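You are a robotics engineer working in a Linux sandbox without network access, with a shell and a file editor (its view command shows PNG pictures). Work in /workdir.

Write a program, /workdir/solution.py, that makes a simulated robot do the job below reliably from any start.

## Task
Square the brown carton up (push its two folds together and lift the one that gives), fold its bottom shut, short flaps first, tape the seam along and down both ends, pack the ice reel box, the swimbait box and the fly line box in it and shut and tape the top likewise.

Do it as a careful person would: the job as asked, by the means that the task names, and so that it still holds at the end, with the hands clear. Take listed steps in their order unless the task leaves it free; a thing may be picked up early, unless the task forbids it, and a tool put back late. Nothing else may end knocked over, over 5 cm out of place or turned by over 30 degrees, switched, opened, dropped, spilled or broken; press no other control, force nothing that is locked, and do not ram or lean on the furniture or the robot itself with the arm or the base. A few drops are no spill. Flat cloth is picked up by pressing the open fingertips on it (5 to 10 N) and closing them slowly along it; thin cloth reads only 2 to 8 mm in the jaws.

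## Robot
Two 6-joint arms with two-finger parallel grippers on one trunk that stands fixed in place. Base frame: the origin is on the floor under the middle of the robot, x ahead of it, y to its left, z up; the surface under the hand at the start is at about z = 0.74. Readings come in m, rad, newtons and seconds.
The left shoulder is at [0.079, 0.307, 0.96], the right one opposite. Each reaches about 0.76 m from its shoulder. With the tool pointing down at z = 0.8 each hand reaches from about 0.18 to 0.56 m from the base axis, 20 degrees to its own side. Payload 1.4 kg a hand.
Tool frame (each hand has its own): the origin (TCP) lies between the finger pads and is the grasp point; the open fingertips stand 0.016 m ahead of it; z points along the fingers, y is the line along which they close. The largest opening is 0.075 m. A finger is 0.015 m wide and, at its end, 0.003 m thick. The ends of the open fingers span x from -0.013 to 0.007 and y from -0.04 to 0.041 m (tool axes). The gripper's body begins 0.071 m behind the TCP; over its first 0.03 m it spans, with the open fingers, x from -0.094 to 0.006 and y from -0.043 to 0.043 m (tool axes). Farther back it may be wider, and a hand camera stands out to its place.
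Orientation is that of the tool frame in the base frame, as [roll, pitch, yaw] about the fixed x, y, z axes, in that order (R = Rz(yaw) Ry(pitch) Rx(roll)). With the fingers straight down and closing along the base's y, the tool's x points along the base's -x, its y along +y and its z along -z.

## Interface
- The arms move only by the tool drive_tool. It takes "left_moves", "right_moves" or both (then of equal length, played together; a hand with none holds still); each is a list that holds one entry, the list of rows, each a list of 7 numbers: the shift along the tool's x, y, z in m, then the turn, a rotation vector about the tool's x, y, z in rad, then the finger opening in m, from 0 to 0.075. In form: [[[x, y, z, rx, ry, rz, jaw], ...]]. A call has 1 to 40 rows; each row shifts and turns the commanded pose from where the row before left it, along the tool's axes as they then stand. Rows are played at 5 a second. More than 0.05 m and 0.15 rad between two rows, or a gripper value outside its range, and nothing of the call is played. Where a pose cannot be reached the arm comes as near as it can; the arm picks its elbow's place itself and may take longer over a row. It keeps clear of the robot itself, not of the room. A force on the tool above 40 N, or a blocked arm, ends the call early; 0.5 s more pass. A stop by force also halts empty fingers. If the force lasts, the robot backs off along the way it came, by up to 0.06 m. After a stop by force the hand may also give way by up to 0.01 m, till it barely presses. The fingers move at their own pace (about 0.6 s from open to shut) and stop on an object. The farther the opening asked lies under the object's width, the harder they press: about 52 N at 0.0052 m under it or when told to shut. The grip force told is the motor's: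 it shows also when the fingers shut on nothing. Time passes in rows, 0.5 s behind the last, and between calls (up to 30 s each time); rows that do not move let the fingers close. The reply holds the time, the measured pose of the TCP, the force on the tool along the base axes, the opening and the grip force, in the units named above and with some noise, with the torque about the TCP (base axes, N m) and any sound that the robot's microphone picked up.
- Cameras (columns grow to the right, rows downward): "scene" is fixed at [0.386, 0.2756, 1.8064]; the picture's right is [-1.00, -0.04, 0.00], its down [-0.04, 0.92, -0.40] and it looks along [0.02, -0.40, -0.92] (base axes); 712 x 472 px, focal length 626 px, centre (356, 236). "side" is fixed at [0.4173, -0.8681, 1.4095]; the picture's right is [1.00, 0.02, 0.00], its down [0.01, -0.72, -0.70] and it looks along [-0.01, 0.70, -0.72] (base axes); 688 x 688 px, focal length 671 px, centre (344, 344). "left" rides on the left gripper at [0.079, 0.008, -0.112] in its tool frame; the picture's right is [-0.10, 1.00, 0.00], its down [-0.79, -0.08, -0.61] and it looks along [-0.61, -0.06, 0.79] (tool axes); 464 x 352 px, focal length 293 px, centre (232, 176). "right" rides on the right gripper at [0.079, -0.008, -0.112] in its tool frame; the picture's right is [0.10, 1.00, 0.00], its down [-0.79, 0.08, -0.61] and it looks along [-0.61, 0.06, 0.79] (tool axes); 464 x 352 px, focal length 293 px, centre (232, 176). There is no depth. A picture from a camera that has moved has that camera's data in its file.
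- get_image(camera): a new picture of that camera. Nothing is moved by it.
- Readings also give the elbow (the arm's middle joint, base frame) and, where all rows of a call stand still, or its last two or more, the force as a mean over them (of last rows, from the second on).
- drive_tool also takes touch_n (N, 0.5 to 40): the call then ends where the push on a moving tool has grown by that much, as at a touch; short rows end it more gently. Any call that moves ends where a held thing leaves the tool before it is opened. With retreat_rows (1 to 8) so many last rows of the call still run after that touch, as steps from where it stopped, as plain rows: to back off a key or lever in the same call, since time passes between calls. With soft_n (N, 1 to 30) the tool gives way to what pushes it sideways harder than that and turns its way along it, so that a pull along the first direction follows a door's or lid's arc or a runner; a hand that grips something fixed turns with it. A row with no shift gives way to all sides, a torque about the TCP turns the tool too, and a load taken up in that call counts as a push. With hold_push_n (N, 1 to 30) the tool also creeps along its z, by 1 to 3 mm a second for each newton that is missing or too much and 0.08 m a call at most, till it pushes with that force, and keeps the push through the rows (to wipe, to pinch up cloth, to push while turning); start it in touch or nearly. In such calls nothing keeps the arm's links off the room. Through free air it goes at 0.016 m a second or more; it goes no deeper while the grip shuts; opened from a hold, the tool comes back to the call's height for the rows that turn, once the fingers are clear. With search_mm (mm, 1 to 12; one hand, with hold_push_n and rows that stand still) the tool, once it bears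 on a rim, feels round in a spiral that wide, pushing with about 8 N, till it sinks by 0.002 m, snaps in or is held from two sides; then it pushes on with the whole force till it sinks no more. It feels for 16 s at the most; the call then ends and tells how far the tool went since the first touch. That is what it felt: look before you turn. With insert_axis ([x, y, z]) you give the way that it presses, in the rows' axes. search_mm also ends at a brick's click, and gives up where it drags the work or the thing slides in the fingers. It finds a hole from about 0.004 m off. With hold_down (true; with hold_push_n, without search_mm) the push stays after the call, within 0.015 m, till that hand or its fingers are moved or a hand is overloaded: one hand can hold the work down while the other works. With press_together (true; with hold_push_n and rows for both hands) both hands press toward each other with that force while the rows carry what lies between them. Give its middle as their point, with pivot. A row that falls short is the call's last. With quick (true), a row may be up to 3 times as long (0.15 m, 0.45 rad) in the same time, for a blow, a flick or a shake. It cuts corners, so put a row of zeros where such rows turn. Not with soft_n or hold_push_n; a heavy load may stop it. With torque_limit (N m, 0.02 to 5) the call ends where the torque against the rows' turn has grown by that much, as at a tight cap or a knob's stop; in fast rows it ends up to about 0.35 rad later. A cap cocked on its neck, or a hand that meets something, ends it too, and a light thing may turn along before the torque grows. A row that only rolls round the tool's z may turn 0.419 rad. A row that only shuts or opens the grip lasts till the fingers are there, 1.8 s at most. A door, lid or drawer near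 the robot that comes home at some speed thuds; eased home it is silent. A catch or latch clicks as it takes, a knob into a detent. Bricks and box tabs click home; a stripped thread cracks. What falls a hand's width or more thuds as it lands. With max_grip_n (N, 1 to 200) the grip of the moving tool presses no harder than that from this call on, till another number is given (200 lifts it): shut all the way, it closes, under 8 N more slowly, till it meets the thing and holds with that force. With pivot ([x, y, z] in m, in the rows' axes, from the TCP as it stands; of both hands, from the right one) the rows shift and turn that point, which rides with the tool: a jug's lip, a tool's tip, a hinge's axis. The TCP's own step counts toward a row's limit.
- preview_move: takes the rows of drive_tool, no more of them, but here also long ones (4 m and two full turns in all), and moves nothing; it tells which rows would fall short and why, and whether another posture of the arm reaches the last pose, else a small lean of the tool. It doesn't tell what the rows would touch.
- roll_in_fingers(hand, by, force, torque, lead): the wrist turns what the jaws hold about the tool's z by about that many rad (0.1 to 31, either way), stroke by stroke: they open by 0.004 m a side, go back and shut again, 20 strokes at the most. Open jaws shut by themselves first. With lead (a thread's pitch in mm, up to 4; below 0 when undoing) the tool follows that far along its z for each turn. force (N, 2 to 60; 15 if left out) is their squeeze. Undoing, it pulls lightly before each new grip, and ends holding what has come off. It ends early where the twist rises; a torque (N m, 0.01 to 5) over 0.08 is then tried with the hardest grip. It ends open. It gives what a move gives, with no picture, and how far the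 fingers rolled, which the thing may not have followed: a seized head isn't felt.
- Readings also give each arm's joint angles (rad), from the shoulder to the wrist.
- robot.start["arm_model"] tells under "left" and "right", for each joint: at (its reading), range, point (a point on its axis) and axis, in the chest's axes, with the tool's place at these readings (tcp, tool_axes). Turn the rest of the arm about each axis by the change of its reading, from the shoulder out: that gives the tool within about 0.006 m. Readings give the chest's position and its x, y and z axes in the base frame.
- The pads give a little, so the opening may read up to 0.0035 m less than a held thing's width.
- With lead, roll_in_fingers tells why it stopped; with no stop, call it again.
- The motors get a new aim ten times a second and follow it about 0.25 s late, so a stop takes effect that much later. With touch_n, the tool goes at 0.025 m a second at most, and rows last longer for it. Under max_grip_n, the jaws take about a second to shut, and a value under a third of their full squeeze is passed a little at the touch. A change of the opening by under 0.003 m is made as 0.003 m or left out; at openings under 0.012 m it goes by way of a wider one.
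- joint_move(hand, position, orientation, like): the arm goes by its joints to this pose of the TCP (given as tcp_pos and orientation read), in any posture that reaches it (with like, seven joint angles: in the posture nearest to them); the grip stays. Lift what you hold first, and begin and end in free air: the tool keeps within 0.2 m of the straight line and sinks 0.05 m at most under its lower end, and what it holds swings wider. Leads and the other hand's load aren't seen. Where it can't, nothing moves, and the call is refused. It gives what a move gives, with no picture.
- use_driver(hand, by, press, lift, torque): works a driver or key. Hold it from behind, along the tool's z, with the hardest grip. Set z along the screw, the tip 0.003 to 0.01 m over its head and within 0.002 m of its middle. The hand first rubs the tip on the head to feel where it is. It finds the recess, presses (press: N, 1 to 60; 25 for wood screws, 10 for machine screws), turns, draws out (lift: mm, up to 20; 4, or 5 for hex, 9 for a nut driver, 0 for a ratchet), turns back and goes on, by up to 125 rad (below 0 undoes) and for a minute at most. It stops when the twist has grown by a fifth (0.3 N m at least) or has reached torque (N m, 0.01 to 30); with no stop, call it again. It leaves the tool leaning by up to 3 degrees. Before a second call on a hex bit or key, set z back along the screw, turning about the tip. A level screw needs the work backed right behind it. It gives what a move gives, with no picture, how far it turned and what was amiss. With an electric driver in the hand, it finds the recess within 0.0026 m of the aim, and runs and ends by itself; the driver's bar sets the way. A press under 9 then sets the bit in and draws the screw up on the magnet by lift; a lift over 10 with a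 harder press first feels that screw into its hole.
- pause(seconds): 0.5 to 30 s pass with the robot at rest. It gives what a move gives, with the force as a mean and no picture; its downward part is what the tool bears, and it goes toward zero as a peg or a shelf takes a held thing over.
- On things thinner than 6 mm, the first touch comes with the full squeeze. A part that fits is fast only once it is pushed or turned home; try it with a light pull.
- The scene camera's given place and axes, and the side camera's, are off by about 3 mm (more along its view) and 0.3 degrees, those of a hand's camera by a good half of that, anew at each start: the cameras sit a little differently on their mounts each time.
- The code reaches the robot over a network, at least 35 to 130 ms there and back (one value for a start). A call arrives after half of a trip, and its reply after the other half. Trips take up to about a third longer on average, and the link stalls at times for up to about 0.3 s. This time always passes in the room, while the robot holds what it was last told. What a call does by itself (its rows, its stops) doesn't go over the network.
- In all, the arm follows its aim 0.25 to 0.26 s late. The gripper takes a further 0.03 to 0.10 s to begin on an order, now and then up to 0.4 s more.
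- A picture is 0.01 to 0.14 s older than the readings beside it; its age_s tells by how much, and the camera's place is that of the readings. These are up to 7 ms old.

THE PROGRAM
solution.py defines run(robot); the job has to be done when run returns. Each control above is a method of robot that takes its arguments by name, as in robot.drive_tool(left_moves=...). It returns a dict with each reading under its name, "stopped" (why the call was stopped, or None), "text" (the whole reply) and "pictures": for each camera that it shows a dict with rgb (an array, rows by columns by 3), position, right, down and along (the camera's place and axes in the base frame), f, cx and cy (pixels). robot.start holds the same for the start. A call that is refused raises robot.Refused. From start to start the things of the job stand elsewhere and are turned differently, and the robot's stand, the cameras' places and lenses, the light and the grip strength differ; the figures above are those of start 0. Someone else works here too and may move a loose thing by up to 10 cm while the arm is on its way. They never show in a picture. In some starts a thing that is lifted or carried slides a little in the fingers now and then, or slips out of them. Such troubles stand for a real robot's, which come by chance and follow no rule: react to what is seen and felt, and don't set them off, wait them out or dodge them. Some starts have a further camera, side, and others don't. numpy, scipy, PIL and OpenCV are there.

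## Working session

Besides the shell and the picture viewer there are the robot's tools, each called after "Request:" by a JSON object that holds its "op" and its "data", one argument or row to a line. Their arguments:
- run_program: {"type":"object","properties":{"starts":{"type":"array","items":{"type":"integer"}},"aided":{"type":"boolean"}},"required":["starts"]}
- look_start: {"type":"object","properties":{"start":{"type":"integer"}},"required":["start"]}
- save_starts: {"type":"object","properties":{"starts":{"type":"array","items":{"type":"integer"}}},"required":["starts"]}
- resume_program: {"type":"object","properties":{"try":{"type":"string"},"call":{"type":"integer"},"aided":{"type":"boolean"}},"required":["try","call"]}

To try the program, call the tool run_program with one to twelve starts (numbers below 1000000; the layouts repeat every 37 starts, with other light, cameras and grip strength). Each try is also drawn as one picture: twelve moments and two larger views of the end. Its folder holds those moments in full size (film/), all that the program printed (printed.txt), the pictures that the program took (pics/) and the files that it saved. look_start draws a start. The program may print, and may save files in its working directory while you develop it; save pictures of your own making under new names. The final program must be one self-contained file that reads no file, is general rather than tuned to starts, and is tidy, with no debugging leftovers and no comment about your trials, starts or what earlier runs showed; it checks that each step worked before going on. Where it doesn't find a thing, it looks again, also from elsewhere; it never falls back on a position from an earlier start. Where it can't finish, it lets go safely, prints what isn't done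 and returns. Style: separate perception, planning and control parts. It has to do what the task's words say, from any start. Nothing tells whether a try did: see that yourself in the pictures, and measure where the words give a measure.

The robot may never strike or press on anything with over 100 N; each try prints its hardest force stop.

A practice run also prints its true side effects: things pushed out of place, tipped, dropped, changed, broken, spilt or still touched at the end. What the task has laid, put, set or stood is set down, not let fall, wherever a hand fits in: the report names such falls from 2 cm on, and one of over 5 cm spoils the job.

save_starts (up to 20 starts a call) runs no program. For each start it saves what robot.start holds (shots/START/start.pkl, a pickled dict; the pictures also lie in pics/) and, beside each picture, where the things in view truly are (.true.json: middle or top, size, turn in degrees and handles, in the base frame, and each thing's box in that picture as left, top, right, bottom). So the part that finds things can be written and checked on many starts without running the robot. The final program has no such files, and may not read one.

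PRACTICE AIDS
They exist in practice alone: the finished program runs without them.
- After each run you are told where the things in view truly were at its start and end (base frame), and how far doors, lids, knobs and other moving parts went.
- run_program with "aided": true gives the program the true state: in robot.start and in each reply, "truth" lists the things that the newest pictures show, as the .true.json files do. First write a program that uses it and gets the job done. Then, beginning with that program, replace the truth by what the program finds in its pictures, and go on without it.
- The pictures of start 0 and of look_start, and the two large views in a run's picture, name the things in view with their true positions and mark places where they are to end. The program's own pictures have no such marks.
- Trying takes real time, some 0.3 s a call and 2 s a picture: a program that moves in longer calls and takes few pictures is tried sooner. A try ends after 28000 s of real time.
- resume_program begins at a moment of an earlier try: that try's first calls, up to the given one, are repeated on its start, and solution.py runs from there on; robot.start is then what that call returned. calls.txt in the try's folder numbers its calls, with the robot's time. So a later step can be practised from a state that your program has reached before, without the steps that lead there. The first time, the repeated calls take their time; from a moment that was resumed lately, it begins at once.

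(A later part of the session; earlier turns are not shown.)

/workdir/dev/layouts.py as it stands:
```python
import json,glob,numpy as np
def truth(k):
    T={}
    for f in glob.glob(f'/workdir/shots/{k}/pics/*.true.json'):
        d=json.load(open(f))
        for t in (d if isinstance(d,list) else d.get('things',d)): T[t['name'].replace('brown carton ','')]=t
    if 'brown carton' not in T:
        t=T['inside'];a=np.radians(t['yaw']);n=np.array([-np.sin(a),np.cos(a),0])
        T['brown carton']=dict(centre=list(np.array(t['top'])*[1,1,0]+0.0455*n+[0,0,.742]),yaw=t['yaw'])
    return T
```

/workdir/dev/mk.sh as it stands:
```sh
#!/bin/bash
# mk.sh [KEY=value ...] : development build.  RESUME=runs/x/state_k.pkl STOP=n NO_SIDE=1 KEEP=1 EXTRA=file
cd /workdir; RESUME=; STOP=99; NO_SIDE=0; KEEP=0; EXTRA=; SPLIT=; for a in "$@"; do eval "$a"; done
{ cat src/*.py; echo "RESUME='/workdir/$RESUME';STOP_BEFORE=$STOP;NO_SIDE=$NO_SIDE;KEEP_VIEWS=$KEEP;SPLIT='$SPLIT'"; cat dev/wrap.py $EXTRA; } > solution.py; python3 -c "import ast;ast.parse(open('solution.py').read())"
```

```bash
cd /workdir && cat src/60_rig.py src/62_lookout.py src/44_plan_flaps.py
```

```text
# ----------------------------------------------------------------------------------------------
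# Control: the arms
# ----------------------------------------------------------------------------------------------

ROW_TIME, MOST_ROWS = 0.2, 40


def thinned(start, path, shift, turn):
    """Few of a way's poses, with about this shift or turn between them."""
    poses = np.array([start, *path])
    distance, angle = gap(poses[:-1], poses[1:])
    cost = np.append(0, np.cumsum(np.maximum(np.maximum(distance / shift, angle / turn), 1e-6)))
    places = np.interp(np.linspace(0, cost[-1], int(np.ceil(1.05 * cost[-1])) + 1)[1:], cost, np.arange(len(poses)))
    return [between(poses[k], poses[k + 1], place - k)
            for place, k in zip(places, np.minimum(places.astype(int), len(poses) - 2))]


class Rig:
    """The robot, driven by the true poses of its hands."""

    def __init__(self, robot, scene):
        self.robot, self.scene, self.reading = robot, scene, robot.start
        self.calibration = Calibration(robot.start)
        self.sent = {hand: read_pose(robot.start, hand) for hand in HANDS}
        self.openings = dict.fromkeys(HANDS, OPEN)
        self.held = {}
        self.heard = []
        eyes = [picture["position"] for camera, picture in robot.start["pictures"].items() if camera not in HANDS]
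        self.rests = {hand: plan_rest(hand, eyes) for hand in HANDS}

    def at(self, hand):
        return self.calibration.true(hand, read_pose(self.reading, hand))

    def gap(self, hand):
        return self.reading[hand + "_finger_gap"]

    def force(self, hand):
        return np.array(self.reading[hand + "_contact_force"])

    def load(self, hand):
        if hand in self.held:
            name, grip = self.held[hand]
            return self.scene.things[name].load(grip)

    def balls(self, hand):
        return arm_balls(hand, self.at(hand), self.gap(hand), self.load(hand))

    def view(self, camera, picture=None):
        picture = picture or self.robot.get_image(camera=camera)["pictures"][camera]
        return View(camera, picture, self.calibration, [arm_balls(h, self.at(h), self.gap(h)) for h in HANDS])

    def bearing(self, hand, tools):
        """The poses to aim at, so that a heavy load does not pull the hand down from these."""
        name, grip = self.held.get(hand, (None, None))
        return pressing(hand, tools, GUN_WEIGHT * Z, apply(inverse(grip), GUN_WEIGHT_POINT)) if name == GUN else tools

    def follow(self, paths, speed=0.1, spin=0.6, still=0, **options):
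        """Move hands together through equally many poses each. Gives whether a wanted touch has ended the move."""
        aims = {hand: np.concatenate([[self.sent[hand]], self.calibration.read(hand, self.bearing(hand, np.array(path)))])
                for hand, path in paths.items()}
        distance, angle = np.max([gap(path[:-1], path[1:]) for path in aims.values()], axis=0)
        counts = np.ceil(np.maximum(distance / speed, angle / spin) / ROW_TIME - 0.02).astype(int)
        steps = [(k, (n + 1) / count) for k, count in enumerate(counts) for n in range(count)]
        steps += [(len(counts) - 1, 1)] * max(still, not steps)
        for first in range(0, len(steps), MOST_ROWS):
            moves = {}
            for hand, path in aims.items():
                rows = []
                for k, share in steps[first:first + MOST_ROWS]:
                    aim = between(path[k], path[k + 1], share)
                    step, self.sent[hand] = inverse(self.sent[hand]) @ aim, aim
                    rows.append([float(value) for value in (*step[:3, 3], *rotvec_of(step), self.openings[hand])])
                moves[hand + "_moves"] = [rows]
            trouble = self.call(self.robot.drive_tool, **moves, **options)
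            if trouble:
                self.sent.update({hand: read_pose(self.reading, hand) for hand in paths})
                if "touch_n" in options and "touch" in trouble:
                    return True
                raise Mishap(trouble)
        return False

    def call(self, control, **arguments):
        """Gives what has cut the call short, if anything."""
        try:
            self.reading = control(**arguments)
        except self.robot.Refused as refusal:
            return "refused: " + str(refusal)
        lines = self.reading["text"].split("\n")
        self.heard += [line for line in lines if line.startswith("heard")]
        if self.reading["stopped"]:
            self.sent = {hand: read_pose(self.reading, hand) for hand in HANDS}
        return self.reading["stopped"] or next((line for line in lines if "out of reach" in line), None)

    def play(self, *strokes, **manner):
        return self.follow({stroke.hand: stroke.aims() for stroke in strokes}, **manner)

    def pause(self, seconds):
        self.call(self.robot.pause, seconds=seconds)

    def set_fingers(self, hand, opening, force=200, rows=4):
        self.openings[hand] = opening
        trouble = self.call(self.robot.drive_tool, max_grip_n=force,
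                            **{hand + "_moves": [[[0.0] * 6 + [float(opening)]] * rows]})
        if trouble and "left the tool" not in trouble:
            raise Mishap(trouble)

    def room(self, hand, opening):
        """The clearance of an arm from everything else, as a function of its tool's poses."""
        load, other = self.load(hand), self.balls(OTHER[hand])
        blocks = self.scene.blocks(*[name for name, _ in self.held.values()]) + [TABLE_BLOCK]

        def room(tools):
            balls = arm_balls(hand, tools, opening, load)
            return np.min([clearance(balls, blocks), own_room(balls), spacing(balls, other) - 0.03], axis=0)

        return room

    def travel(self, hand, goal, opening=None):
        """Take a hand through free air to a pose; the other arm makes way if it has to."""
        opening = self.openings[hand] if opening is None else opening
        self.make_way(hand, [goal])
        room = self.room(hand, self.gap(hand) if hand in self.held else max(opening, self.gap(hand)))
        path = free_path(hand, self.at(hand), goal, room)
        if path is None:
            raise Mishap(f"the {hand} arm finds no free way")
        self.openings[hand] = opening
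        speed, spin = (0.16, 0.55) if hand in self.held else (0.24, 0.72)
        self.follow({hand: thinned(self.at(hand), path, speed * ROW_TIME, spin * ROW_TIME)}, speed, spin, still=1)
        distance, angle = gap(self.sent[hand], read_pose(self.reading, hand))
        if hand not in self.held and (distance > 0.004 or angle > 2 * DEG):
            self.sent[hand] = read_pose(self.reading, hand)
            self.follow({hand: [goal]}, still=1)

    def make_way(self, hand, tools):
        """Draw the other arm back if it is idle and near any of these poses."""
        other = OTHER[hand]
        near = spacing(arm_balls(hand, np.array(tools), OPEN, self.load(hand)), self.balls(other)).min() < 0.06
        if near and other not in self.held and not self.resting(other):
            self.rest(other)

    def resting(self, hand):
        return gap(self.at(hand), self.rests[hand])[0] < 0.03

    def rest(self, *hands):
        for hand in hands:
            if not self.resting(hand):
                self.travel(hand, self.rests[hand])

    def withdraw(self, hand):
        """Back out of whatever the hand has stopped in."""
        self.sent[hand] = read_pose(self.reading, hand)
        if hand not in self.held and self.reading[hand + "_gripper_force"] > 2 and self.gap(hand) > BOARD / 3:
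            self.set_fingers(hand, min(self.gap(hand) + 0.025, OPEN))
        if self.room(hand, self.gap(hand))(self.at(hand)) < 0.02:
            scene = self.scene.without(*[name for name, _ in self.held.values()])
            way = plan_withdrawal(scene, hand, self.at(hand), self.gap(hand), self.balls(OTHER[hand]), self.load(hand))
            self.follow({hand: [way]}, 0.06)


# ----------------------------------------------------------------------------------------------
# Control: taking pictures and keeping the scene up to date
# ----------------------------------------------------------------------------------------------

SEARCH_SPOTS = (("right", 0.43, -0.5), ("left", 0.45, 0.2), ("left", 0.62, 0.1), ("right", 0.45, -0.2),
                ("left", 0.3, 0.1), ("right", 0.3, -0.45), ("left", 0.45, 0.38), ("right", 0.55, -0.62),
                ("right", 0.65, -0.2))
SURE, FAIR, FEW_POINTS = 0.7, 0.35, 25


class Lost(Exception):
    """A thing is nowhere to be seen."""


class Lookout:
    def __init__(self, rig):
        self.rig, self.scene = rig, rig.scene
        self.fixed = [camera for camera in rig.calibration.cameras if camera not in HANDS]

    def views(self, *hands):
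        """New pictures from the fixed cameras and from these hands where they are."""
        return [self.rig.view(camera) for camera in self.fixed + list(hands)]

    def look(self, hand, points, **wishes):
        """Take a hand's camera to where it sees the points."""
        rig = self.rig
        rig.travel(hand, plan_look(self.scene, hand, rig.calibration.mounts[hand], rig.at(hand), rig.balls(OTHER[hand]),
                                   points, **wishes))
        return rig.view(hand)

    def look_over(self, hand, x, y):
        return self.look(hand, np.column_stack(grid(x + vec(-0.12, 0, 0.12), y + vec(-0.13, 0, 0.13), [TABLE])),
                         distance=0.4)

    def survey(self):
        """Calibrate hands and cameras on the flat carton, and find everything."""
        rig, scene = self.rig, self.scene
        scene.put(at(Thing(LEAFLET, {}, [Block(pose((0.8, -0.1, 0.88)), (0.56, 1.0, 0.3))]), pose()))
        views = [rig.view(camera, picture) for camera, picture in rig.reading["pictures"].items()]
        rig.rest(*HANDS)
        views += self.views()
        flat = Carton(frame=lying(upright(TABLE * Z, -SHUT), FLAT))
        for spots in np.array_split(np.arange(len(SEARCH_SPOTS)), 4):
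            views += [self.look_over(*SEARCH_SPOTS[k]) for k in spots[:2]]
            rough = [view for view in views if view.camera not in HANDS]
            fits = [refined(rough, guess, TRUNK) for guess in guesses(views, flat, [flat.frame[:3, :3]])]
            scene.put(best_fit(fits).thing)
            for hand in HANDS:
                rig.rest(OTHER[hand])
                earlier = []
                for _ in range(5):
                    views.append(self.look(hand, scene.carton.hull().rim(0, 0.13), unlike=earlier, distance=0.36))
                    earlier.append(rig.at(hand))
            rig.rest(*HANDS)
            if rig.calibration.fit(views, scene.carton, TRUNK + PLINTHS).share > FAIR:
                break
        else:
            raise Lost(CARTON)
        scene.put(right_way_round(views, scene.carton))
        scene.table = find_table(views)
        del scene.things[LEAFLET]
        for thing in [leaflet(), tape_gun(), *map(item, ITEMS)]:
            scene.put(self.search([thing], [np.eye(3)], views))

    def search(self, shapes, attitudes, views):
        """Find a thing anywhere; where these views don't show it, look from elsewhere."""
        name = shapes[0].name
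        for hand, x, y in [(None, 0, 0), ("neither", 0, 0), *SEARCH_SPOTS]:
            if hand == "neither":
                self.rig.rest(*HANDS)
                views = [view for view in views if view.camera in HANDS] + self.views()
            elif hand in self.rig.held:
                continue
            elif hand:
                views = views + [self.look_over(hand, x, y)]
            fit = best_fit(find(views, shape, attitudes, self.scene.hiding(name)) for shape in shapes)
            if fit.hits >= FEW_POINTS and fit.share >= FAIR * (0.6 if name == LEAFLET else 1):
                return fit.thing
        raise Lost(name)

    def glance(self, name, views, *other_shapes):
        """Correct a thing's pose by these views. Gives False if they show that it is gone."""
        shapes, hiding = [self.scene.things[name], *other_shapes], self.scene.hiding(name)
        fit = best_fit(refined(views, shape, hiding) for shape in shapes)
        if fit.shown < FEW_POINTS:
            return True
        if fit.share < SURE:
            fit = best_fit([fit] + [find(views, shape, [shape.frame[:3, :3]], hiding) for shape in shapes])
        if fit.share >= FAIR:
            self.scene.put(nearest_twin(fit.thing, shapes[0].frame))
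        return fit.share >= FAIR

    def locate(self, name, views, *other_shapes):
        """Correct a thing's pose by these views, or find it anew if it is not there."""
        thing = self.scene.things[name]
        if not self.glance(name, views, *other_shapes):
            found = self.search([thing, *other_shapes], resting_attitudes(thing), views)
            self.scene.put(nearest_twin(found, thing.frame))
        return self.scene.things[name]

    def inspect(self, name, hands=None):
        """Locate a thing with a hand's camera brought to look at it."""
        self.glance(name, self.views())
        thing = self.scene.things[name]
        points = apply(thing.frame, thing.corners())
        hands = hands or [max(set(HANDS) - set(self.rig.held), key=lambda hand: SIDE[hand] * points[:, 1].mean())]
        return self.locate(name, [self.look(hand, points) for hand in hands] + self.views())

    def inspect_flaps(self, hand, flaps=(), angle=0):
        """Locate the standing carton and read its upper flaps, of which some may have been folded by this hand."""
        scene, before = self.scene, self.scene.carton.upper
        self.glance(CARTON, self.views(hand), scene.carton.folded(flaps, angle))
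        scene.put(scene.carton.changed(upper=before))
        frame = scene.carton.rightward().frame
        points = apply(frame, np.column_stack(grid((-0.11, 0, 0.11), (-0.07, 0.07), [LID])))
        views = [self.look(eye, points, facing=unit(Z - 0.7 * SIDE[eye] * frame[:3, 0]), distance=0.27)
                 for eye in (hand, OTHER[hand]) if eye not in self.rig.held] + self.views()
        carton, hiding = self.locate(CARTON, views, scene.carton.folded(flaps, angle)), scene.hiding(CARTON)
        for index in (*flaps, *LONGS, *SHORTS):
            carton = with_flap_read(views, carton, index, hiding)
        scene.put(refined(views, carton, hiding, NARROWING[2:]).thing)

    def inspect_tape(self):
        carton, views = self.scene.carton, []
        for hand, end in (("right", X), ("left", -X)):
            points = apply(carton.frame, [ON_END * end + LID * Z, ON_END * end - 0.01 * Z, LID * Z])
            views.append(self.look(hand, points, facing=carton.frame[:3, :3] @ unit(end + 0.6 * Z), distance=0.26))
        self.locate(CARTON, views + self.views())
        return True


# ----------------------------------------------------------------------------------------------
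# Planning: folding flaps. The carton is light and slides, so flaps are pressed from above or pinched
# ----------------------------------------------------------------------------------------------

TIP_HEEL, TIP_TOE, SLANT = vec(-0.013, 0, 0.016), vec(0.007, 0, 0.016), vec(-0.034, 0, -0.015)
PINCH_OPENING, STRADDLE = 0.03, 0.06
BENDS, SPRINGS_TO = vec(108, 108, 82, 82) * DEG, 0.58


def both_fingers(opening):
    finger = FINGER_BALLS + (0, opening / 2, 0, 0)
    return np.vstack([finger, finger * (1, -1, 1, 1)])


def pinches(carton, flaps=range(4)):
    """Tool poses in the carton's frame that pinch an upper flap, poses clear of it to come from, and their worth."""
    turn, camera, along, depth, rising = grid(np.arange(-70, 71, 10) * DEG, vec(-1, 1), np.linspace(-1, 1, 7),
                                              vec(0, 0.012), vec(0, 1))
    axes = tool_axes(swung(-X, Y, turn), camera[:, None] * swung(Y, X, turn))
    fingers = both_fingers(PINCH_OPENING)
    alone, grips, hovers, scores = at(carton, pose()), [], [], []
    for index in flaps:
        board = carton.solids[3 * index + 1]
        spots = depth[:, None] * X + along[:, None] * (board.half[1] - 0.022) * Y
        back = unit(1.5 * rising[:, None] * X - axes[:, :, 2])
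        ways = board.frame @ placed(TIP, axes, spots + np.arange(0, 0.101, 0.01)[:, None, None] * back)
        clear = clearance(moved_balls(ways, fingers), [alone.hull()]) > 0.012
        room = np.minimum(clearance(moved_balls(ways[:6], fingers), alone.without_flap(index)).min(axis=0),
                          clearance(moved_balls(ways[0], PALM_BALLS), alone.blocks()))
        grips.append(ways[0])
        hovers.append(ways[clear.argmax(axis=0), np.arange(len(axes))])
        scores.append(clear[-1] * np.minimum(PER_METRE * room + 0.05, AMPLE) - 0.03 * np.abs(along) - 2 * depth)
    grips, hovers, scores = map(np.concatenate, (grips, hovers, scores))
    return grips[scores > 0.1], hovers[scores > 0.1], scores[scores > 0.1]


def on_flap(side, angle, axes, along, hooked):
    """The pose that sets the shut fingertips on a flap's face or, hooked, their slanted back on its free edge."""
    out, face = swung(Z, -side, angle), swung(side, Z, angle)
    nearer = -np.sign(axes[..., 1] @ (face + Z))[..., None] * Y
    point = np.where(hooked[..., None], SLANT + 0.010 * nearer, TIP)
    spot = crease(side) + np.where(hooked, FLAP, FLAP - 0.024)[..., None] * out + along[..., None] * cross(Z, side)
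    sunk = np.max([dot(point - corner - 0.003 * nearer, face @ axes) for corner in (TIP_HEEL, TIP_TOE)], axis=0)
    return placed(point, axes, spot + (BOARD / 2 + np.maximum(sunk, 0))[..., None] * face)


class Fold:
    """A hand pinches a flap. Either it turns that flap, or it steadies the carton while the other pushes one over.

    Both strokes run from the flap's present angle to its deepest; each hand comes from, and leaves by, a free pose.
    """

    def __init__(self, worth, pinch, push, comes, leaves):
        self.worth, self.pinch, self.push, self.comes, self.leaves = worth, pinch, push, comes, leaves


def plan_pushed_fold(scene, index, hand):
    carton, side, holder = scene.carton, SIDES[index], OTHER[hand]
    seat, axes = carton.seat(index), attitudes(range(10, 81, 10), 20)
    back = axes @ (SLANT - TIP_HEEL)
    hooks, pushes = (back[:, 2] > 0.012) & (-back @ side > 0.015), -axes[:, :, 2] @ side > 0.3
    pick, along, rise = grid(np.flatnonzero(hooks | pushes), vec(-0.14, 0, 0.14) * span(side), vec(0, 30) * DEG)

    def way(angles, k=slice(None)):
        turns = [rot(rise[k][..., None] * np.clip(angle / DEG - 40, 0, 50) / 50 * cross(side, Z)) for angle in angles]
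        return seat @ np.array([on_flap(side, angle, turn @ axes[pick[k]], along[k], ~pushes[pick[k]])
                                for angle, turn in zip(angles, turns)])

    def clear_of(angle, k=slice(None)):
        outward = 0.03 * seat[:3, :3] @ side + 0.06 * np.sin(angle) * Z
        return shifted(way([angle], k)[0], np.where(pushes[pick[k], None], outward, 0.04 * Z))

    first, last = carton.upper[index], BENDS[index]
    angles = np.linspace(first, last, 5)
    folding = np.concatenate([[clear_of(first), clear_of(SPRINGS_TO * last)], way(angles)])
    others = [block for block in carton.without_flap(index) if block.frame[2, 3] > seat[2, 3] - 0.01]
    score = worth(hand, folding, 0, scene.blocks(CARTON) + others, slack=0.002)
    for tool, angle in zip(folding[2:], angles):
        body = arm_balls(hand, tool[score > 0], 0)[:, PALM.start:]
        score[score > 0] = np.minimum(score[score > 0], PER_METRE * clearance(body, moved(seat, [flap(side, angle)])))
    grips, hovers, fits = pinches(carton, [k for k in LONGS if k != index and carton.upper[k] < 20 * DEG])
    holding = carton.frame @ np.array([hovers] * 2 + [grips] * len(angles))
    hold = worth(holder, holding[1:3], PINCH_OPENING, scene.blocks(CARTON), score=fits)
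    links = arm_balls(holder, holding[1:3], 0)[..., LINKS, :]
    hold = np.minimum(hold, PER_METRE * clearance(links, [carton.hull()]).min(axis=0) - 0.1)
    picks, score = best_pair({hand: folding, holder: holding}, {hand: score - np.abs(along) / 2 - rise / 50, holder: hold},
                             dict.fromkeys(HANDS, 0.01), "fold a flap", count=70)
    angles = np.append(first, np.linspace(first, last, 13))
    forces = -4.5 * (np.arange(len(angles)) > 0)[:, None] * swung(seat[:3, :3] @ side, Z, angles)
    hover, grip = holding[1:3, picks[holder]]
    return Fold(score, Stroke(holder, [grip] * len(angles), -forces * (1, 1, 0)), Stroke(hand, way(angles, picks[hand]), forces),
                {holder: hover, hand: folding[0, picks[hand]]}, {holder: hover, hand: folding[1, picks[hand]]})


def plan_turned_fold(scene, index, hand):
    carton, side = scene.carton, SIDES[index]
    seat, half = carton.seat(index), flap(side, 0).half
    end, turn, camera, radius = grid(vec(-1, 1), np.arange(45, 121, 7.5) * DEG, vec(-1, 1), vec(0.048, 0.058))
    along = swung(-X, -end[:, None] * Y, turn)
    grips = placed(TIP, tool_axes(along, camera[:, None] * cross(along, Z)),
                   (radius - half[0])[:, None] * X + (half[1] - 0.022) * end[:, None] * Y)
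    hovers = shifted(grips, 0.045 * end[:, None] * Y)
    first, last = carton.upper[index], BENDS[index]
    boards = np.array([seat @ flap(side, angle).frame for angle in np.linspace(first, last, 13)])
    tools = np.concatenate([[boards[0] @ hovers, seat @ flap(side, SPRINGS_TO * last).frame @ hovers],
                            boards[::4, None] @ grips])
    balls = arm_balls(hand, tools, 0.003)
    body = clearance(balls[..., PALM.start:, :], [carton.hull()]).min(axis=0)
    fingers = clearance(balls[..., FINGERS, :], carton.without_flap(index)).min(axis=0)
    score = worth(hand, tools, 0.01, scene.blocks(CARTON) + [TABLE_BLOCK],
                  score=PER_METRE * np.minimum(body + 0.003, fingers + 0.016))
    k = best(score, "fold a flap")
    return Fold(score[k], Stroke(hand, boards @ grips[k]), None, {hand: tools[0, k]}, {hand: tools[1, k]})


def plan_fold(scene, index):
    manners = [plan_turned_fold] * (index in LONGS)
    if any(scene.carton.upper[k] < 20 * DEG for k in LONGS if k != index):
        manners.append(plan_pushed_fold)
    folds = []
    for manner, hand in itertools.product(manners, HANDS):
        with contextlib.suppress(Mishap):
            folds.append(manner(scene, index, hand))
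    return folds[best(vec(0, *[fold.worth + 0.06 * (fold.push is None) for fold in folds]), "fold a flap") - 1]


def plan_straddle(scene, index):
    """A stroke down astride an end wall, with one finger outside it and the other on its flap."""
    carton, side = scene.carton, SIDES[index]
    seat, across = carton.seat(index), cross(Z, side)
    tilt, camera, along = grid(np.arange(-45, 46, 3) * DEG, vec(-1, 1), np.arange(-0.03, 0.031, 0.01))
    axes = tool_axes(swung(-Z, across, tilt), camera[:, None] * across)
    spots = crease(side) - 0.015 * side + along[:, None] * across
    over, high, low = (seat @ placed(TIP, axes, spots + height * Z) for height in (0.095, 0.05, -0.037))
    beside = [block for k in LONGS for block in carton.blocks()[3 * k:3 * k + 2]] + scene.blocks(CARTON)
    ways, scores = [], []
    for hand in HANDS:
        outward = cross(unit((seat[:3, 3] - ARM_BASE[hand]) * (1, 1, 0)), Z)
        ways.append(np.array([placed(TIP, rot(18 * DEG * outward) @ over[:, :3, :3], apply(over, TIP)), high, low]))
        scores.append(worth(hand, ways[-1], STRADDLE, beside) - np.abs(along))
    hand, k = best(np.array(scores), "crease a short flap")
    return Stroke(HANDS[hand], ways[hand][:, k], worth=scores[hand][k])
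```

```bash
cd /workdir && cat dev/wrap.py && (time python3 dev/dryrun.py 5 7) 2>&1 | tail -70
```

```text
# ======================= development wrapper (not part of the program) =======================
import pickle, sys, types, glob, time, traceback, os, builtins
np.set_printoptions(precision=3, suppress=True, linewidth=220)
class Dev:
    truth = {}; fresh = (); calls = 0; clock = 0; log = None; job = None; nview = 0
def dlog(*a):
    print(f'[{Dev.calls} {Dev.clock:.0f}s]', *a, file=Dev.log, flush=True)
class Spy:
    def __init__(s, robot):
        s.robot = robot; s.start = robot.start; s.Refused = robot.Refused; s.note(robot.start)
        if NO_SIDE and 'side' in s.start.get('pictures', {}):
            s.start = dict(s.start); s.start['pictures'] = {k: v for k, v in s.start['pictures'].items() if k != 'side'}
    def note(s, r):
        Dev.clock = r.get('clock', Dev.clock)
        for t in r.get('truth') or []:
            n = t['name'].replace('red ', ''); o = Dev.truth.get(n)
            if o and (n in ITEMS or n == GUN) and n not in [v[0] for v in (Dev.job.rig.held.values() if Dev.job else ())] and (np.linalg.norm(np.subtract(t['centre'], o['centre'])) > .004 or abs(t['yaw'] - o['yaw']) > 3):
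                dlog('   MOVED', n, o['centre'], o['yaw'], '->', t['centre'], t['yaw'], t['tilt'])
        for t in r.get('truth') or []: Dev.truth[t['name'].replace('brown carton ', '').replace('red ', '')] = t
        Dev.fresh = [t['name'].replace('brown carton ', '').replace('red ', '') for t in r.get('truth') or []]
    def __getattr__(s, name):
        def call(**kw):
            r = getattr(s.robot, name)(**kw); Dev.calls += 1; s.note(r)
            if name != 'get_image':
                ex = [l for l in r['text'].split('\n') if l and not l.startswith(('left_', 'right_', 'clock', 'chest', 'left joints', 'right joints', 'stops so far'))]
                if ex: dlog('   !', ex)
            return r
        return call
def state():
    T = Dev.truth
    if 'brown carton' not in T: return ''
    g = lambda n: (f"{T[n]['now']:.0f}" + ('' if n in Dev.fresh else '?')) if n in T else '-'
    c = T['brown carton']
    return f"w{g('right wall')} b " + ' '.join(g(n + ' bottom flap') for n in ('left', 'right', 'front', 'back')) + ' t ' + ' '.join(g(n + ' top flap') for n in ('left', 'right', 'front', 'back')) + f" @{c['centre'][0]:.3f},{c['centre'][1]:.3f},{c['centre'][2]:.3f} y{c['yaw']:.0f} t{c['tilt']:.0f}"
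def xyy(f): return f"({f[0,3]:.3f},{f[1,3]:.3f},{f[2,3]:.3f},{heading(f[:3,0])/DEG:.0f})"
def error(thing):
    T = Dev.truth
    if thing.name not in T: return 'no truth'
    t = T[thing.name]; stale = '' if thing.name in Dev.fresh else '(stale)'
    if thing.name == CARTON:
        mine = [thing.blocks()[k].frame[:3, 3] for k in (6, 9)]
        e = min((m - t['centre'] for m in mine), key=np.linalg.norm)
        ax = np.array(T['front bottom flap']['axis']) if 'front bottom flap' in T else swung(X, Y, t['yaw'] * DEG)
        return f"err{(1000*e).round(1)} {wrap(heading(thing.frame[:3,0])-heading(ax),np.pi)/DEG:+.1f}d lean{thing.lean/DEG:.1f} up{(thing.upper/DEG).round()} {stale} {state()}"
    return f"err{(1000*(thing.frame[:3,3]-t['centre'])).round(1)} {wrap(heading(thing.frame[:3,0])-t['yaw']*DEG,2*np.pi if thing.name==GUN else np.pi)/DEG:+.1f}d tilt{t['tilt']} {stale}"
def caller(skip=('follow', 'play', 'f', 'travel', 'look', 'rest', 'make_way')):
    f = sys._getframe(2); names = []
    while f and f.f_code.co_name in skip: names.append(f.f_code.co_name); f = f.f_back
    return f'{f.f_code.co_name}:{f.f_lineno}' + ('>travel' if 'travel' in names else '')
def patch(cls, name, after):
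    old = getattr(cls, name)
    def f(s, *a, **k):
        r = old(s, *a, **k); after(s, r, *a, **k); return r
    setattr(cls, name, f)
def true_blocks():
    out = {}
    for n, t in Dev.truth.items():
        if 'pivot' in t:
            c, a = np.array(t['centre']), unit(np.array(t['axis'], float)); o = c - t['pivot']; o = unit(o - a * (o @ a))
            short = n.split()[0] in ('left', 'right')
            size = (FLAP, (0.143 if short else 0.213), BOARD) if 'flap' in n else ((0.15, 0.0934, BOARD) if short else (0.22, 0.101, BOARD))
            out[''.join(w[0] for w in n.split()) + ('' if n in Dev.fresh else '?')] = Block(pose(c, np.column_stack([o, a, cross(o, a)])), size)
        elif n in ITEMS and t['tilt'] < 10: out[n[:3]] = Block(upright(vec(*t['centre']), t['yaw'] * DEG), ITEMS[n][1])
        elif n == GUN and t['tilt'] < 10:
            for k, b in enumerate(moved(upright(vec(*t['centre']), t['yaw'] * DEG), tape_gun().solids)): out[f'gun{min(k,2)}' + "'" * (k - 2)] = b
    out['table'] = TABLE_BLOCK
    return out
def contacts(rig, h, near=.003):
    balls = rig.balls(h); o = ''
    for n, b in true_blocks().items():
        if h in rig.held and n[:3] in rig.held[h][0]: continue
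        d = b.distance(balls[:, :3]) - balls[:, 3]
        for g, sl in (('f', FINGERS), ('P', PALM), ('L', LINKS), ('H', slice(59, None))):
            if len(d[sl]) and d[sl].min() < near: k = d[sl].argmin(); o += f" {g}{k % 15 if g == 'f' else k}:{n}{1000*d[sl].min():+.0f}"
    return o
def after_follow(s, r, paths, *a, **k):
    o = caller()
    for h in paths:
        d = inverse(s.sent[h]) @ read_pose(s.reading, h)
        o += f" | {h[0]}{s.at(h)[:3,3]} e{(1000*(read_pose(s.reading,h)[:3,3]-s.sent[h][:3,3])).round()} {np.linalg.norm(rotvec_of(d))/DEG:.1f}d F{s.force(h).round()} g{1000*s.gap(h):.0f}{contacts(s, h)}"
        if h in s.held and s.held[h][0] in Dev.fresh:
            n, g = s.held[h]; f = s.at(h) @ inverse(g); o += f" held{(1000 * (np.array(Dev.truth[n]['centre']) - f[:3, 3]) @ s.at(h)[:3, :3]).round()}"
    dlog(o, '' if 'travel' in o else state())
patch(Rig, 'follow', after_follow)
_follow = Rig.follow
def f(s, paths, *a, **k):
    who = caller().split(':')[0]; n = len(next(iter(paths.values())))
    if who not in SPLIT.split(',') or n < 4 or 'travel' in caller(): return _follow(s, paths, *a, **k)
    for i in range(0, n, 2): r = _follow(s, {h: p[i:i + 2] for h, p in paths.items()}, *a, **k)
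    return r
Rig.follow = f
patch(Rig, 'set_fingers', lambda s, r, h, *a, **k: dlog('fingers', h, f"{1000*s.gap(h):.1f}mm {s.reading[h+'_gripper_force']}N"))
patch(Rig, 'pause', lambda s, r, *a: dlog('pause', a, state()))
patch(Lookout, 'locate', lambda s, r, name, views, *a: dlog('LOC', name, xyy(r.frame), [v.camera[:2] for v in views], error(r)))
patch(Lookout, 'search', lambda s, r, thing, *a: dlog('FOUND', r.name, xyy(r.frame), error(r)))
patch(Lookout, 'inspect_flaps', lambda s, r, *a: dlog('FLAPS', xyy(s.scene.carton.frame), error(s.scene.carton)))
patch(Calibration, 'fit', lambda s, r, *a: dlog('CAL', r.hits, r.shown, (s.values[:12] / DEG).round(1), error(r.thing)))
_view_init = View.__init__
def view_init(s, camera, picture, calibration, arms):
    _view_init(s, camera, picture, calibration, arms)
    s.recipe = (int(np.asarray(picture['rgb'], np.int64).sum()), {k: v for k, v in picture.items() if k != 'rgb'}, [np.float32(a) for a in arms])
View.__init__ = view_init
def keep(kind, *what):
    with open('fits.pkl', 'ab') as h: Dump(h).dump((Dev.calls, kind, dict(Dev.truth), *what))
_refined = refined
def refined(views, thing, *a):
    fit = _refined(views, thing, *a)
    if sys._getframe(1).f_code.co_name in ('glance', '<genexpr>', 'inspect_flaps') and sys._getframe(2).f_code.co_name != 'find':
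        dlog('   fit', thing.name, fit.hits, fit.shown, f'{fit.share:.2f}'); keep('refined', views, thing, a, fit.thing)
    return fit
_find = find
def find(views, thing, *a):
    fit = _find(views, thing, *a); dlog('   find', thing.name, fit.hits, fit.shown, f'{fit.share:.2f}', len(views)); keep('find', views, thing, a, fit.thing); return fit
class Dump(pickle.Pickler):
    def persistent_id(s, o):
        if isinstance(o, Spy): return 'robot'
        if isinstance(o, View): return ('view', o.camera, o.frame, *o.recipe)
        if isinstance(o, (type, types.FunctionType)) and globals().get(o.__name__) is o: return o.__name__
    def reducer_override(s, o):
        if globals().get(type(o).__name__) is type(o) and hasattr(o, '__dict__') and type(o).__module__ == Dev.__module__: return (object.__new__, (type(o),), o.__dict__)
        return NotImplemented
def dump(o, f):
    with open(f, 'wb') as h: Dump(h).dump(o)
def undump(f, robot=None):
    class U(pickle.Unpickler):
        def persistent_load(s, p): return robot if p == 'robot' else globals()[p]
    return U(open(f, 'rb')).load()
def run(robot):
    Dev.log = open('log.txt', 'w'); spy = Spy(robot); first = 0; t0 = time.time()
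    if robot.start['clock'] > 0:
        f = os.environ.get('STATE') or RESUME
        job, first, Dev.calls, Dev.truth = undump(f, spy); job.rig.reading = robot.start if 'left_tcp_pos' in robot.start else job.rig.reading
        Dev.fresh = ()
    else: job = Job(spy)
    Dev.job = job
    for k, (name, step) in enumerate(job.steps()):
        if k < first: continue
        if k >= STOP_BEFORE: break
        job.rig.pause(0.5); dump((job, k, Dev.calls, Dev.truth), f'state_{k}.pkl'); dlog('=====', k, name, f'real={time.time()-t0:.0f}')
        try: step()
        except Exception:
            traceback.print_exc(file=Dev.log); print('FAILED', k, name, traceback.format_exc()[-150:]); return
    job.rig.pause(0.5); dump((job, k + (k < STOP_BEFORE), Dev.calls, Dev.truth), f'state_{k + (k < STOP_BEFORE)}.pkl')
    print(f'end call {Dev.calls} t={Dev.clock:.0f} real={time.time()-t0:.0f}', state())
_print = builtins.print
def print(*a, **k):
    _print(*a, **k)
    if 'file' not in k and Dev.log: _print('PRINT', *a, file=Dev.log, flush=True)
 5 FAIL folding the top's long flaps: too many attempts have failed S sq(0.380,-0.045,-109) pinchr0.23(0.425,-0.160,135) fr0.22 s0.13 fl0.26 s0.20 fl0.28 fL0.18 tape0.26 G g(0.370,-0.470,22) G g(0.370,-0.470,22) roll0.09(0.390,-0.050,-90) roll0.20(0.310,0.030,-75) Pi pinchl0.40(0.330,0.050,-60) l0.06 Pf l-0.00 Ps l0.18 pinchl0.40(0.425,-0.190,-45) fr0.12 s0.22 fl0.35 s0.20 fl0.40 [the arms find no way to fold a flap] [the arms find no way to fold a flap] [the arms find no way to fold a flap] [the arms find no way to fold a flap] | 575s 200 calls, cpu 34s
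 7 Ti Ts Tf S sq(0.410,-0.060,-101) pinchr0.23(0.425,-0.190,130) fr0.22 s0.16 fl0.26 s0.20 fL0.22 fL0.22 tape0.20 G g(0.345,-0.595,10) roll0.10(0.390,-0.050,-90) roll0.19(0.400,-0.030,-90) Pi pinchr0.40(0.330,0.050,-60) l0.08 Pf l0.08 Ps l0.18 pinchl0.40(0.425,-0.190,-50) fr0.19 s0.23 fl0.33 s0.20 fl0.39 fL0.08 tape0.25 G g(0.370,-0.595,22) | 730s 247 calls, cpu 31s

real	1m4.924s
user	1m2.870s
sys	0m2.212s
```

```bash
cd /workdir && dev/mk.sh RESUME=runs/045_start7/state_5.pkl STOP=8 SPLIT=fold && cat src/48_plan_tape.py src/49_plan_places.py src/40_scene.py
```

```text
# ----------------------------------------------------------------------------------------------
# Planning: taping. The roller goes up the end wall at +x, along the seam and down the other end wall.
# It presses only on the faces and rounds the corners freely; the left hand holds the carton meanwhile
# ----------------------------------------------------------------------------------------------

ON_END, ON_TOP = INSIDE[0] / 2 + BOARD + ROLLER_RADIUS, LID + ROLLER_RADIUS
END_PUSH, TOP_PUSH, HOLD_PUSH = 6.5, 10, 17
TAPE_END, OVER_FLAPS, OVER_TOP = -0.005, 0.07, 0.035


def roller_legs(first, last):
    """The roller's x and z, the gun's slope in degrees and the push along x and z; first and last are slopes."""
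    return {
        "start": [(ON_END + 0.03, TAPE_END, first, 0, 0), (ON_END, TAPE_END, first, 0, 0),
                  (ON_END, TAPE_END, first, -END_PUSH, 0), (ON_END, 0.038, first, -END_PUSH, 0),
                  (ON_END, 0.038, first, 0, 0), (0.135, 0.06, first, 0, 0), (0.13, 0.073, -88, 0, 1),
                  (0.104, 0.074, -82, -1, 0), (0.102, ON_TOP, -82, -1, 0), (0.102, ON_TOP, -82, 0, -TOP_PUSH),
                  (0.04, ON_TOP, -78, -1, -TOP_PUSH)],
        "seam": [(-0.03, ON_TOP, -65, -1, -TOP_PUSH), (-0.102, ON_TOP, -50, -1, -TOP_PUSH),
                 (-0.102, ON_TOP, -50, -1, 0), (-0.108, 0.07, -48, -1, 0), (-0.134, 0.068, last, -1, 0),
                 (-0.137, 0.04, last, 0, -1)],
        "end": [(-ON_END, 0.04, last, 0, -1), (-ON_END, 0.04, last, END_PUSH, -1),
                (-ON_END, TAPE_END, last, END_PUSH, -1)],
        "cut": [(-ON_END, TAPE_END, -48, END_PUSH, 0), (-ON_END - 0.005, TAPE_END - 0.002, -60, END_PUSH, 0),
                (-ON_END - 0.005, TAPE_END - 0.002, -60, 0, 0), (-ON_END - 0.035, TAPE_END + 0.01, -60, 0, 0)],
    }


def roller_stroke(carton, grip, leg):
    x, z, slope, *push = np.array(leg, float).T
    ahead, up = swung(X, Z, slope * DEG), swung(Z, -X, slope * DEG)
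    guns = placed(ROLLER, np.stack([ahead, up, cross(ahead, up)], axis=-1), np.column_stack([x, 0 * x, z]))
    forces = np.column_stack([push[0], 0 * x, push[1]]) @ carton.frame[:3, :3].T
    return Stroke("right", carton.frame @ guns @ grip, forces, apply(inverse(grip), ROLLER))


class Hold:
    """Candidate poses in which a point of the left hand's fingers lies on a spot of the shut carton's top."""

    def __init__(self, scene, axes, spots, opening, hover, costs=0):
        self.points = np.where(axes[:, 2:, 0] > 0, TIP_HEEL, TIP_TOE)
        self.tools = scene.carton.frame @ placed(self.points, axes, spots + LID * Z)
        score = worth("left", [self.tools, shifted(self.tools, hover * Z)], opening, scene.blocks(CARTON, GUN))
        balls = arm_balls("left", self.tools, opening)
        body = clearance(balls[:, PALM.start:], [scene.carton.folded(range(4), SHUT).hull()])
        self.score = np.minimum(score, PER_METRE * (body - 0.004)) - costs
        self.good = np.argsort(-self.score)[:np.clip(np.sum(self.score > 0), 1, 250)]
        self.balls = balls[self.good]

    def beside(self, other_arm):
        """The worth, pose and touching point of the best candidate, given all that the other arm sweeps."""
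        score = np.minimum(self.score[self.good], apart(self.balls, other_arm))
        score += 0.05 * self.score[self.good]
        return score.max(), self.tools[self.good[score.argmax()]], self.points[self.good[score.argmax()]]


def seam_hold(scene):
    """The open fingers stand astride the seam, so that each closes one long flap."""
    tilt, camera, along = grid(np.arange(0, 71, 5) * DEG, vec(-1, 1), vec(-0.075, -0.06, -0.045))
    axes = tool_axes(swung(-Z, X, tilt), camera[:, None] * swung(X, Z, tilt))
    return Hold(scene, axes, along[:, None] * X, 0.05, OVER_FLAPS)


def top_hold(scene):
    """The shut fingers press on the top, so that the carton does not slide away from the roller."""
    axes = attitudes(range(10, 71, 15), 30)
    pick, x, y = grid(np.arange(len(axes)), vec(-0.03, 0, 0.03, 0.06), vec(0, 0.035, 0.055))
    return Hold(scene, axes[pick], np.column_stack([x, y, 0 * x]), 0, OVER_TOP, 0.4 * y + 0.3 * np.abs(x))


class Taping:
    """The grip on the gun, its slopes at both ends and the left hand's two holds, for the carton as it stands."""

    def __init__(self, scene, grips=None):
        self.carton, self.load = scene.carton, scene.things[GUN].load
        self.blocks = scene.blocks(CARTON, GUN) + [TABLE_BLOCK]
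        grips = gun_grip(np.ones(4), np.full(4, -0.045), vec(0, 10, 20, 30) * DEG) if grips is None else grips
        holds, plans = (seam_hold(scene), top_hold(scene)), []
        for grip in grips:
            start = max((self.rated(grip, first, 0, ["start"], holds[0]) for first in (-86, -92, -100)),
                        key=lambda plan: plan[0])
            end = max((self.rated(grip, 0, last, ["end", "cut"], holds[1]) for last in (-40, -35, -30)),
                      key=lambda plan: plan[0] + 0.003 * plan[2])
            rest = self.rated(grip, 0, end[2], ["seam"])[0]
            plans.append((min(start[0], end[0], rest) + 0.05 * (start[0] + end[0]), grip, start, end))
        self.worth, self.grip, start, end = plans[best(vec(*[plan[0] for plan in plans]), "tape the seam")]
        self.legs, self.holds = roller_legs(start[1], end[2]), (start[3], end[3])

    def rated(self, grip, first, last, names, hold=None):
        legs = roller_legs(first, last)
        tools = roller_stroke(self.carton, grip, sum((legs[name] for name in names), [])).tools
        score = worth("right", tools[:, None], 0.022, self.blocks, self.load(grip))[0]
        if hold is None or score < LEAST:
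            return score, first, last, None
        swept = arm_balls("right", tools[[0, len(tools) // 2, -1]], 0.022, self.load(grip)[::2])
        held, *touch = hold.beside(swept[:, PALM.start:].reshape(-1, 4))
        return min(score, held), first, last, touch

    def stroke(self, name):
        return roller_stroke(self.carton, self.grip, self.legs[name])

    def pressed(self, index, heights, pushes):
        """A stroke of the left hand through some heights over one of its holds."""
        tool, point = self.holds[index]
        return Stroke("left", shifted(tool, vec(*heights)[:, None] * Z), -vec(*pushes)[:, None] * Z, point)


# ----------------------------------------------------------------------------------------------
# Planning: the places on the table at which both arms can do each part of the work
# ----------------------------------------------------------------------------------------------

SQUARING_PLACE = upright(vec(0.41, -0.06, TABLE), -105 * DEG)
TAPING_PLACE = upright(vec(0.425, -0.19, TABLE), -45 * DEG)
TURNING_PLACE = upright(vec(0.39, -0.05, TABLE), -90 * DEG)
PACKING_PLACE = upright(vec(0.33, 0.05, TABLE), -60 * DEG)


def around(place, shift, turn):
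    """Places near one, the nearest first."""
    steps = np.linspace(-1, 1, 9)
    x, y, yaw = grid(shift * steps, shift * steps, turn * steps[::2])
    order = np.argsort(np.hypot(x, y) + 0.15 * np.abs(yaw), kind="stable")
    return shifted(place @ upright(vec(0, 0, 0), yaw), np.column_stack([x, y, 0 * x]))[order]


def free_places(scene, carton, places, attitude=np.eye(3), room=0.025):
    """The carton's poses at those places where it has the table under it and keeps clear of other things."""
    frames = carton.resting(places @ pose(axes=attitude))
    rim = apply(frames, at(carton, pose()).hull().rim(0, 0.03))
    free = clearance(with_radii(rim, np.zeros(rim.shape[1])), scene.blocks(CARTON) + TRUNK) > room
    return frames[free & (scene.inland(rim).min(axis=1) > -0.015)]


def either_way(frames):
    """Each pose and its half turn about the vertical."""
    return np.array([frame @ upright(vec(0, 0, 0), turn) for frame in frames for turn in (0, np.pi)])


def taping_places(scene):
    return free_places(scene.without(*ITEMS), Carton(0), around(TAPING_PLACE, 0.06, 10 * DEG))


def packing_places(scene):
    return free_places(scene, Carton(0, lower=[SHUT] * 4), around(PACKING_PLACE, 0.08, 30 * DEG), room=0.012)


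def plan_stand_up(scene):
    """The pinch that stands a lying carton on its far end, at the taping place if it can."""
    places = taping_places(scene)
    nearby = free_places(scene, Carton(0), around(shifted(TAPING_PLACE, (-0.04, 0.05, 0)), 0.04, 40 * DEG))
    goals = either_way(np.concatenate([places[:1], places[3:20:8], nearby[::40]]))
    return plan_pinch(scene, [scene.carton.resting(goal) for goal in goals], 0.02)


def plan_roll(scene):
    """The squeeze that rolls the carton a quarter turn away from the robot, on its way to standing open end up."""
    carton = scene.carton
    places = around(TURNING_PLACE, 0.04, 10 * DEG)
    if carton.frame[2, 2] < -0.7:
        return plan_squeeze(scene, free_places(scene, carton, places, rot(SHUT * X))[:60:4])
    return plan_squeeze(scene, np.concatenate([packing_places(scene)[:40:8], free_places(scene, carton, places)[:60:4]]))


def squaring_worths(scene, places):
    """How good these places are for squaring the carton: in reach, on the table and clear of the other things."""
    room, support = flat_room(scene, places)
    return np.min([Squaring(places, FLAT).worth(scene.blocks(CARTON)), 20 * room, 10 * support + 0.1], axis=0)


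def stand_up_worth(scene, place):
    try:
        return plan_stand_up(scene.having(Carton(0, frame=lying(place, SHUT))))[0]
    except Mishap:
        return 0


def plan_squaring_place(scene):
    """Where to square the carton, so that it is also handy for standing it up; and the worth of that place."""
    places = around(SQUARING_PLACE, 0.06, 8 * DEG)
    score = squaring_worths(scene, places)
    distance, angle = gap(places, SQUARING_PLACE)
    plans = []
    for index in np.argsort(distance + 0.15 * angle - np.minimum(score, 0.22))[:12]:
        plans.append((places[index], min(score[index], stand_up_worth(scene, places[index]) + 0.02)))
        if plans[-1][1] > 0.2:
            break
    return max(plans, key=lambda plan: plan[1])


# ----------------------------------------------------------------------------------------------
# Planning: the scene, and the rating of moves. A worth is the least margin of any joint, in rad,
# or the least clearance, with a centimetre counted as a quarter of a radian
# ----------------------------------------------------------------------------------------------

AMPLE, PER_METRE, LEAST = 0.4, 25, 0.04


class Mishap(Exception):
    """A step has gone wrong; it may be tried again."""


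class Scene:
    """What is known of the table and of the things on it."""

    def __init__(self):
        self.things, self.table = {}, None

    @property
    def carton(self):
        return self.things[CARTON]

    def put(self, thing):
        self.things[thing.name] = thing

    def having(self, *things):
        """A copy of the scene in which these things are otherwise."""
        twin = copy.copy(self)
        twin.things = {**self.things, **{thing.name: thing for thing in things}}
        return twin

    def without(self, *names):
        twin = copy.copy(self)
        twin.things = {name: thing for name, thing in self.things.items() if name not in names}
        return twin

    def blocks(self, *but):
        """The things as obstacles, a carton as its hull."""
        groups = [[thing.hull()] if name == CARTON else thing.blocks(0.008 * (name == LEAFLET))
                  for name, thing in self.things.items() if name not in but]
        return sum(groups, [])

    def hiding(self, name):
        """What may hide a thing from a camera."""
        return TRUNK + PLINTHS + [block for other, thing in self.things.items() if other != name
                                  for block in thing.blocks()]

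    def inland(self, points):
        """How far points lie within the table's edges."""
        return -(points[..., :2] @ self.table[:, :2].T + self.table[:, 2]).max(axis=-1)


def attitudes(tilts, step=20):
    """Tool orientations with the fingers leaning by these angles from straight down, every way round."""
    tilt, azimuth, roll = grid(np.array(tilts) * DEG, *[np.arange(0, 360, step) * DEG] * 2)
    along, level = swung(-Z, swung(X, Y, azimuth), tilt), swung(Y, -X, azimuth)
    return tool_axes(along, swung(level, cross(along, level), roll))[(tilt > 0) | (azimuth == 0)]


def worth(hand, tools, opening, blocks, load=None, slack=0.0, score=None):
    """The worth of each candidate; tools are stacked by moment, then by candidate. Slack adds to the clearance."""
    tools = np.asarray(tools)
    reach = reach_margin(hand, tools).min(axis=0)
    score = np.minimum(reach - 0.6 * np.maximum(reach - AMPLE / 2, 0), AMPLE if score is None else score)
    for moment in tools:
        keep = np.flatnonzero(score > 0)
        for part in np.array_split(keep, len(keep) // 500 + 1) if len(keep) else ():
            balls = arm_balls(hand, moment[part], opening, load)
            room = np.minimum(clearance(balls, blocks) + slack, own_room(balls) / 2)
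            score[part] = np.minimum(score[part], PER_METRE * room)
    return score


def best(score, what):
    index = np.unravel_index(np.argmax(score), np.shape(score))
    if score[index] < LEAST:
        raise Mishap("the arms find no way to " + what)
    return index if len(index) > 1 else index[0]


def apart(first, second):
    """The worth of the gap between the two arms."""
    return 5 * (spacing(first[..., 1::2, :], second[..., 1::2, :]) - 0.025)


def best_pair(tools, scores, openings, what, count=40):
    """For each hand the index of its candidate, so that both are good and the arms stay apart."""
    picks, balls = {}, {}
    for hand in HANDS:
        order = np.argsort(-scores[hand])[:max(np.sum(scores[hand] > scores[hand].max() / 2), 1)]
        picks[hand] = order[np.unique(np.int32(np.linspace(0, 1, count) ** 2 * (len(order) - 1)))]
        balls[hand] = arm_balls(hand, np.asarray(tools[hand])[:, picks[hand]], openings[hand])
    gaps = np.min([apart(left[:, None], right) for left, right in zip(*balls.values())], axis=0)
    left, right = (scores[hand][picks[hand]] for hand in HANDS)
    score = np.minimum(np.minimum.outer(left, right), gaps) + 0.02 * np.add.outer(left, right)
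    return {hand: picks[hand][index] for hand, index in zip(HANDS, best(score, what))}, score.max()


class Stroke:
    """Tool poses in turn, each with the force that a point of the tool is to push with there."""

    def __init__(self, hand, tools, forces=(0, 0, 0), points=TIP, worth=0.0):
        self.hand, self.tools, self.worth = hand, np.asarray(tools), worth
        self.forces, self.points = (np.broadcast_to(values, (len(tools), 3)) for values in (forces, points))

    def moved(self, shift):
        return Stroke(self.hand, shift @ self.tools, self.forces @ shift[:3, :3].T, self.points, self.worth)

    def aims(self):
        return [pressing(self.hand, *moment) for moment in zip(self.tools, self.forces, self.points)]
```

Request:
{"op": "resume_program", "data": {
  "try": "045_start7",
  "call": 135,
  "aided": true
}}

```text
start 7: the program ran to its end; ended at 465 s after 141 calls; force stops 0; side effects: none; picture: runs/048_start7/film.png
truly, at the start (base frame, m): ice reel box middle [0.281, 0.12, 0.76], turned 81.0 degrees; brown carton inside top [0.281, -0.25, 0.818], turned -47.0 degrees; swimbait box middle [0.391, 0.06, 0.755], turned -91.0 degrees; fly line box middle [0.483, 0.015, 0.757], turned 31.0 degrees; brown carton back wall middle [0.416, -0.329, 0.751], turned to 178.0 degrees (shut 90.0, open 0.0); brown carton back bottom flap middle [0.351, -0.39, 0.751], turned to 0.0 degrees (shut 90.0, open 0.0); brown carton right wall middle [0.44, -0.355, 0.744], turned to 2.0 degrees (shut 90.0, open 0.0); brown carton right bottom flap middle [0.378, -0.413, 0.744], turned to -0.0 degrees (shut 90.0, open 0.0); brown carton back top flap middle [0.481, -0.268, 0.751], turned to 0.0 degrees (shut 90.0, open 0.0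); brown carton front bottom flap middle [0.249, -0.28, 0.742], turned to 0.0 degrees (shut 90.0, open 0.0); brown carton left wall middle [0.29, -0.194, 0.748], turned to 2.0 degrees (shut 90.0, open 0.0); brown carton right top flap middle [0.502, -0.296, 0.744], turned to -0.0 degrees (shut 90.0, open 0.0); brown carton left bottom flap middle [0.228, -0.252, 0.748], turned to 0.0 degrees (shut 90.0, open 0.0); brown carton front top flap middle [0.378, -0.159, 0.742], turned to 0.0 degrees (shut 90.0, open 0.0); brown carton left top flap middle [0.352, -0.136, 0.748], turned to 0.0 degrees (shut 90.0, open 0.0); red tape gun middle [0.364, -0.596, 0.769], turned 10.0 degrees
truly, at the end (base frame, m): brown carton middle [0.437, -0.099, 0.866], turned 134.0 degrees; ice reel box middle [0.322, 0.246, 0.76], turned -158.0 degrees; brown carton inside top [0.382, -0.153, 0.911], turned 134.0 degrees; swimbait box middle [0.447, 0.243, 0.755], turned -92.0 degrees; fly line box middle [0.546, 0.218, 0.757], turned 91.0 degrees; brown carton back bottom flap middle [0.343, -0.222, 0.955], turned to -1.5 degrees (shut 90.0, open 0.0); brown carton back wall middle [0.344, -0.221, 0.866], turned to 81.3 degrees (shut 90.0, open 0.0); red tape gun middle [0.364, -0.596, 0.769], turned 10.0 degrees; brown carton back top flap middle [0.34, -0.225, 0.778], turned to -7.7 degrees (shut 90.0, open 0.0); brown carton left bottom flap middle [0.459, -0.234, 0.949], turned to 17.3 degrees (shut 90.0, open 0.0)
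truly, parts that move: brown carton back wall turns from 90 (shut) to 0 (open) degrees: 178 at the start, 77.1 to 178 on the way, 81.3 at the end; brown carton back bottom flap turns from 90 (shut) to 0 (open) degrees: 0 at the start, -4 to 0 on the way, -1.5 at the end; brown carton right wall turns from 90 (shut) to 0 (open) degrees: 2 at the start, 2 to 102.9 on the way, 98.7 at the end; brown carton right bottom flap turns from 90 (shut) to 0 (open) degrees: -0 at the start, -1.4 to -0 on the way, -0.8 at the end; brown carton back top flap turns from 90 (shut) to 0 (open) degrees: 0 at the start, -21.1 to 0.2 on the way, -7.7 at the end; brown carton front bottom flap turns from 90 (shut) to 0 (open) degrees: 0 at the start, -6.9 to 0.3 on the way, -1.4 at the end; brown carton left wall turns from 90 (shut) to 0 (open) degrees: 2 at the start, 2 to 102.9 on the way, 98.7 at the end; brown carton right top flap turns from 90 (shut) to 0 (open) degrees: -0 at the start, -0 to -0 on the way, 0 at the end
trying again: the arms find no way to move the carton
trying again: the arms find no way to move the carton
trying again: the arms find no way to move the carton
trying again: the arms find no way to move the carton
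trying again: too many attempts have failed
FAILED 5 folding the bottom's short flaps ^^^^^^
  File "solution.py", line 2185, in achieve
    raise Mishap("too many attempts have failed")
<run_path>.Mishap: too many attempts have failed
```

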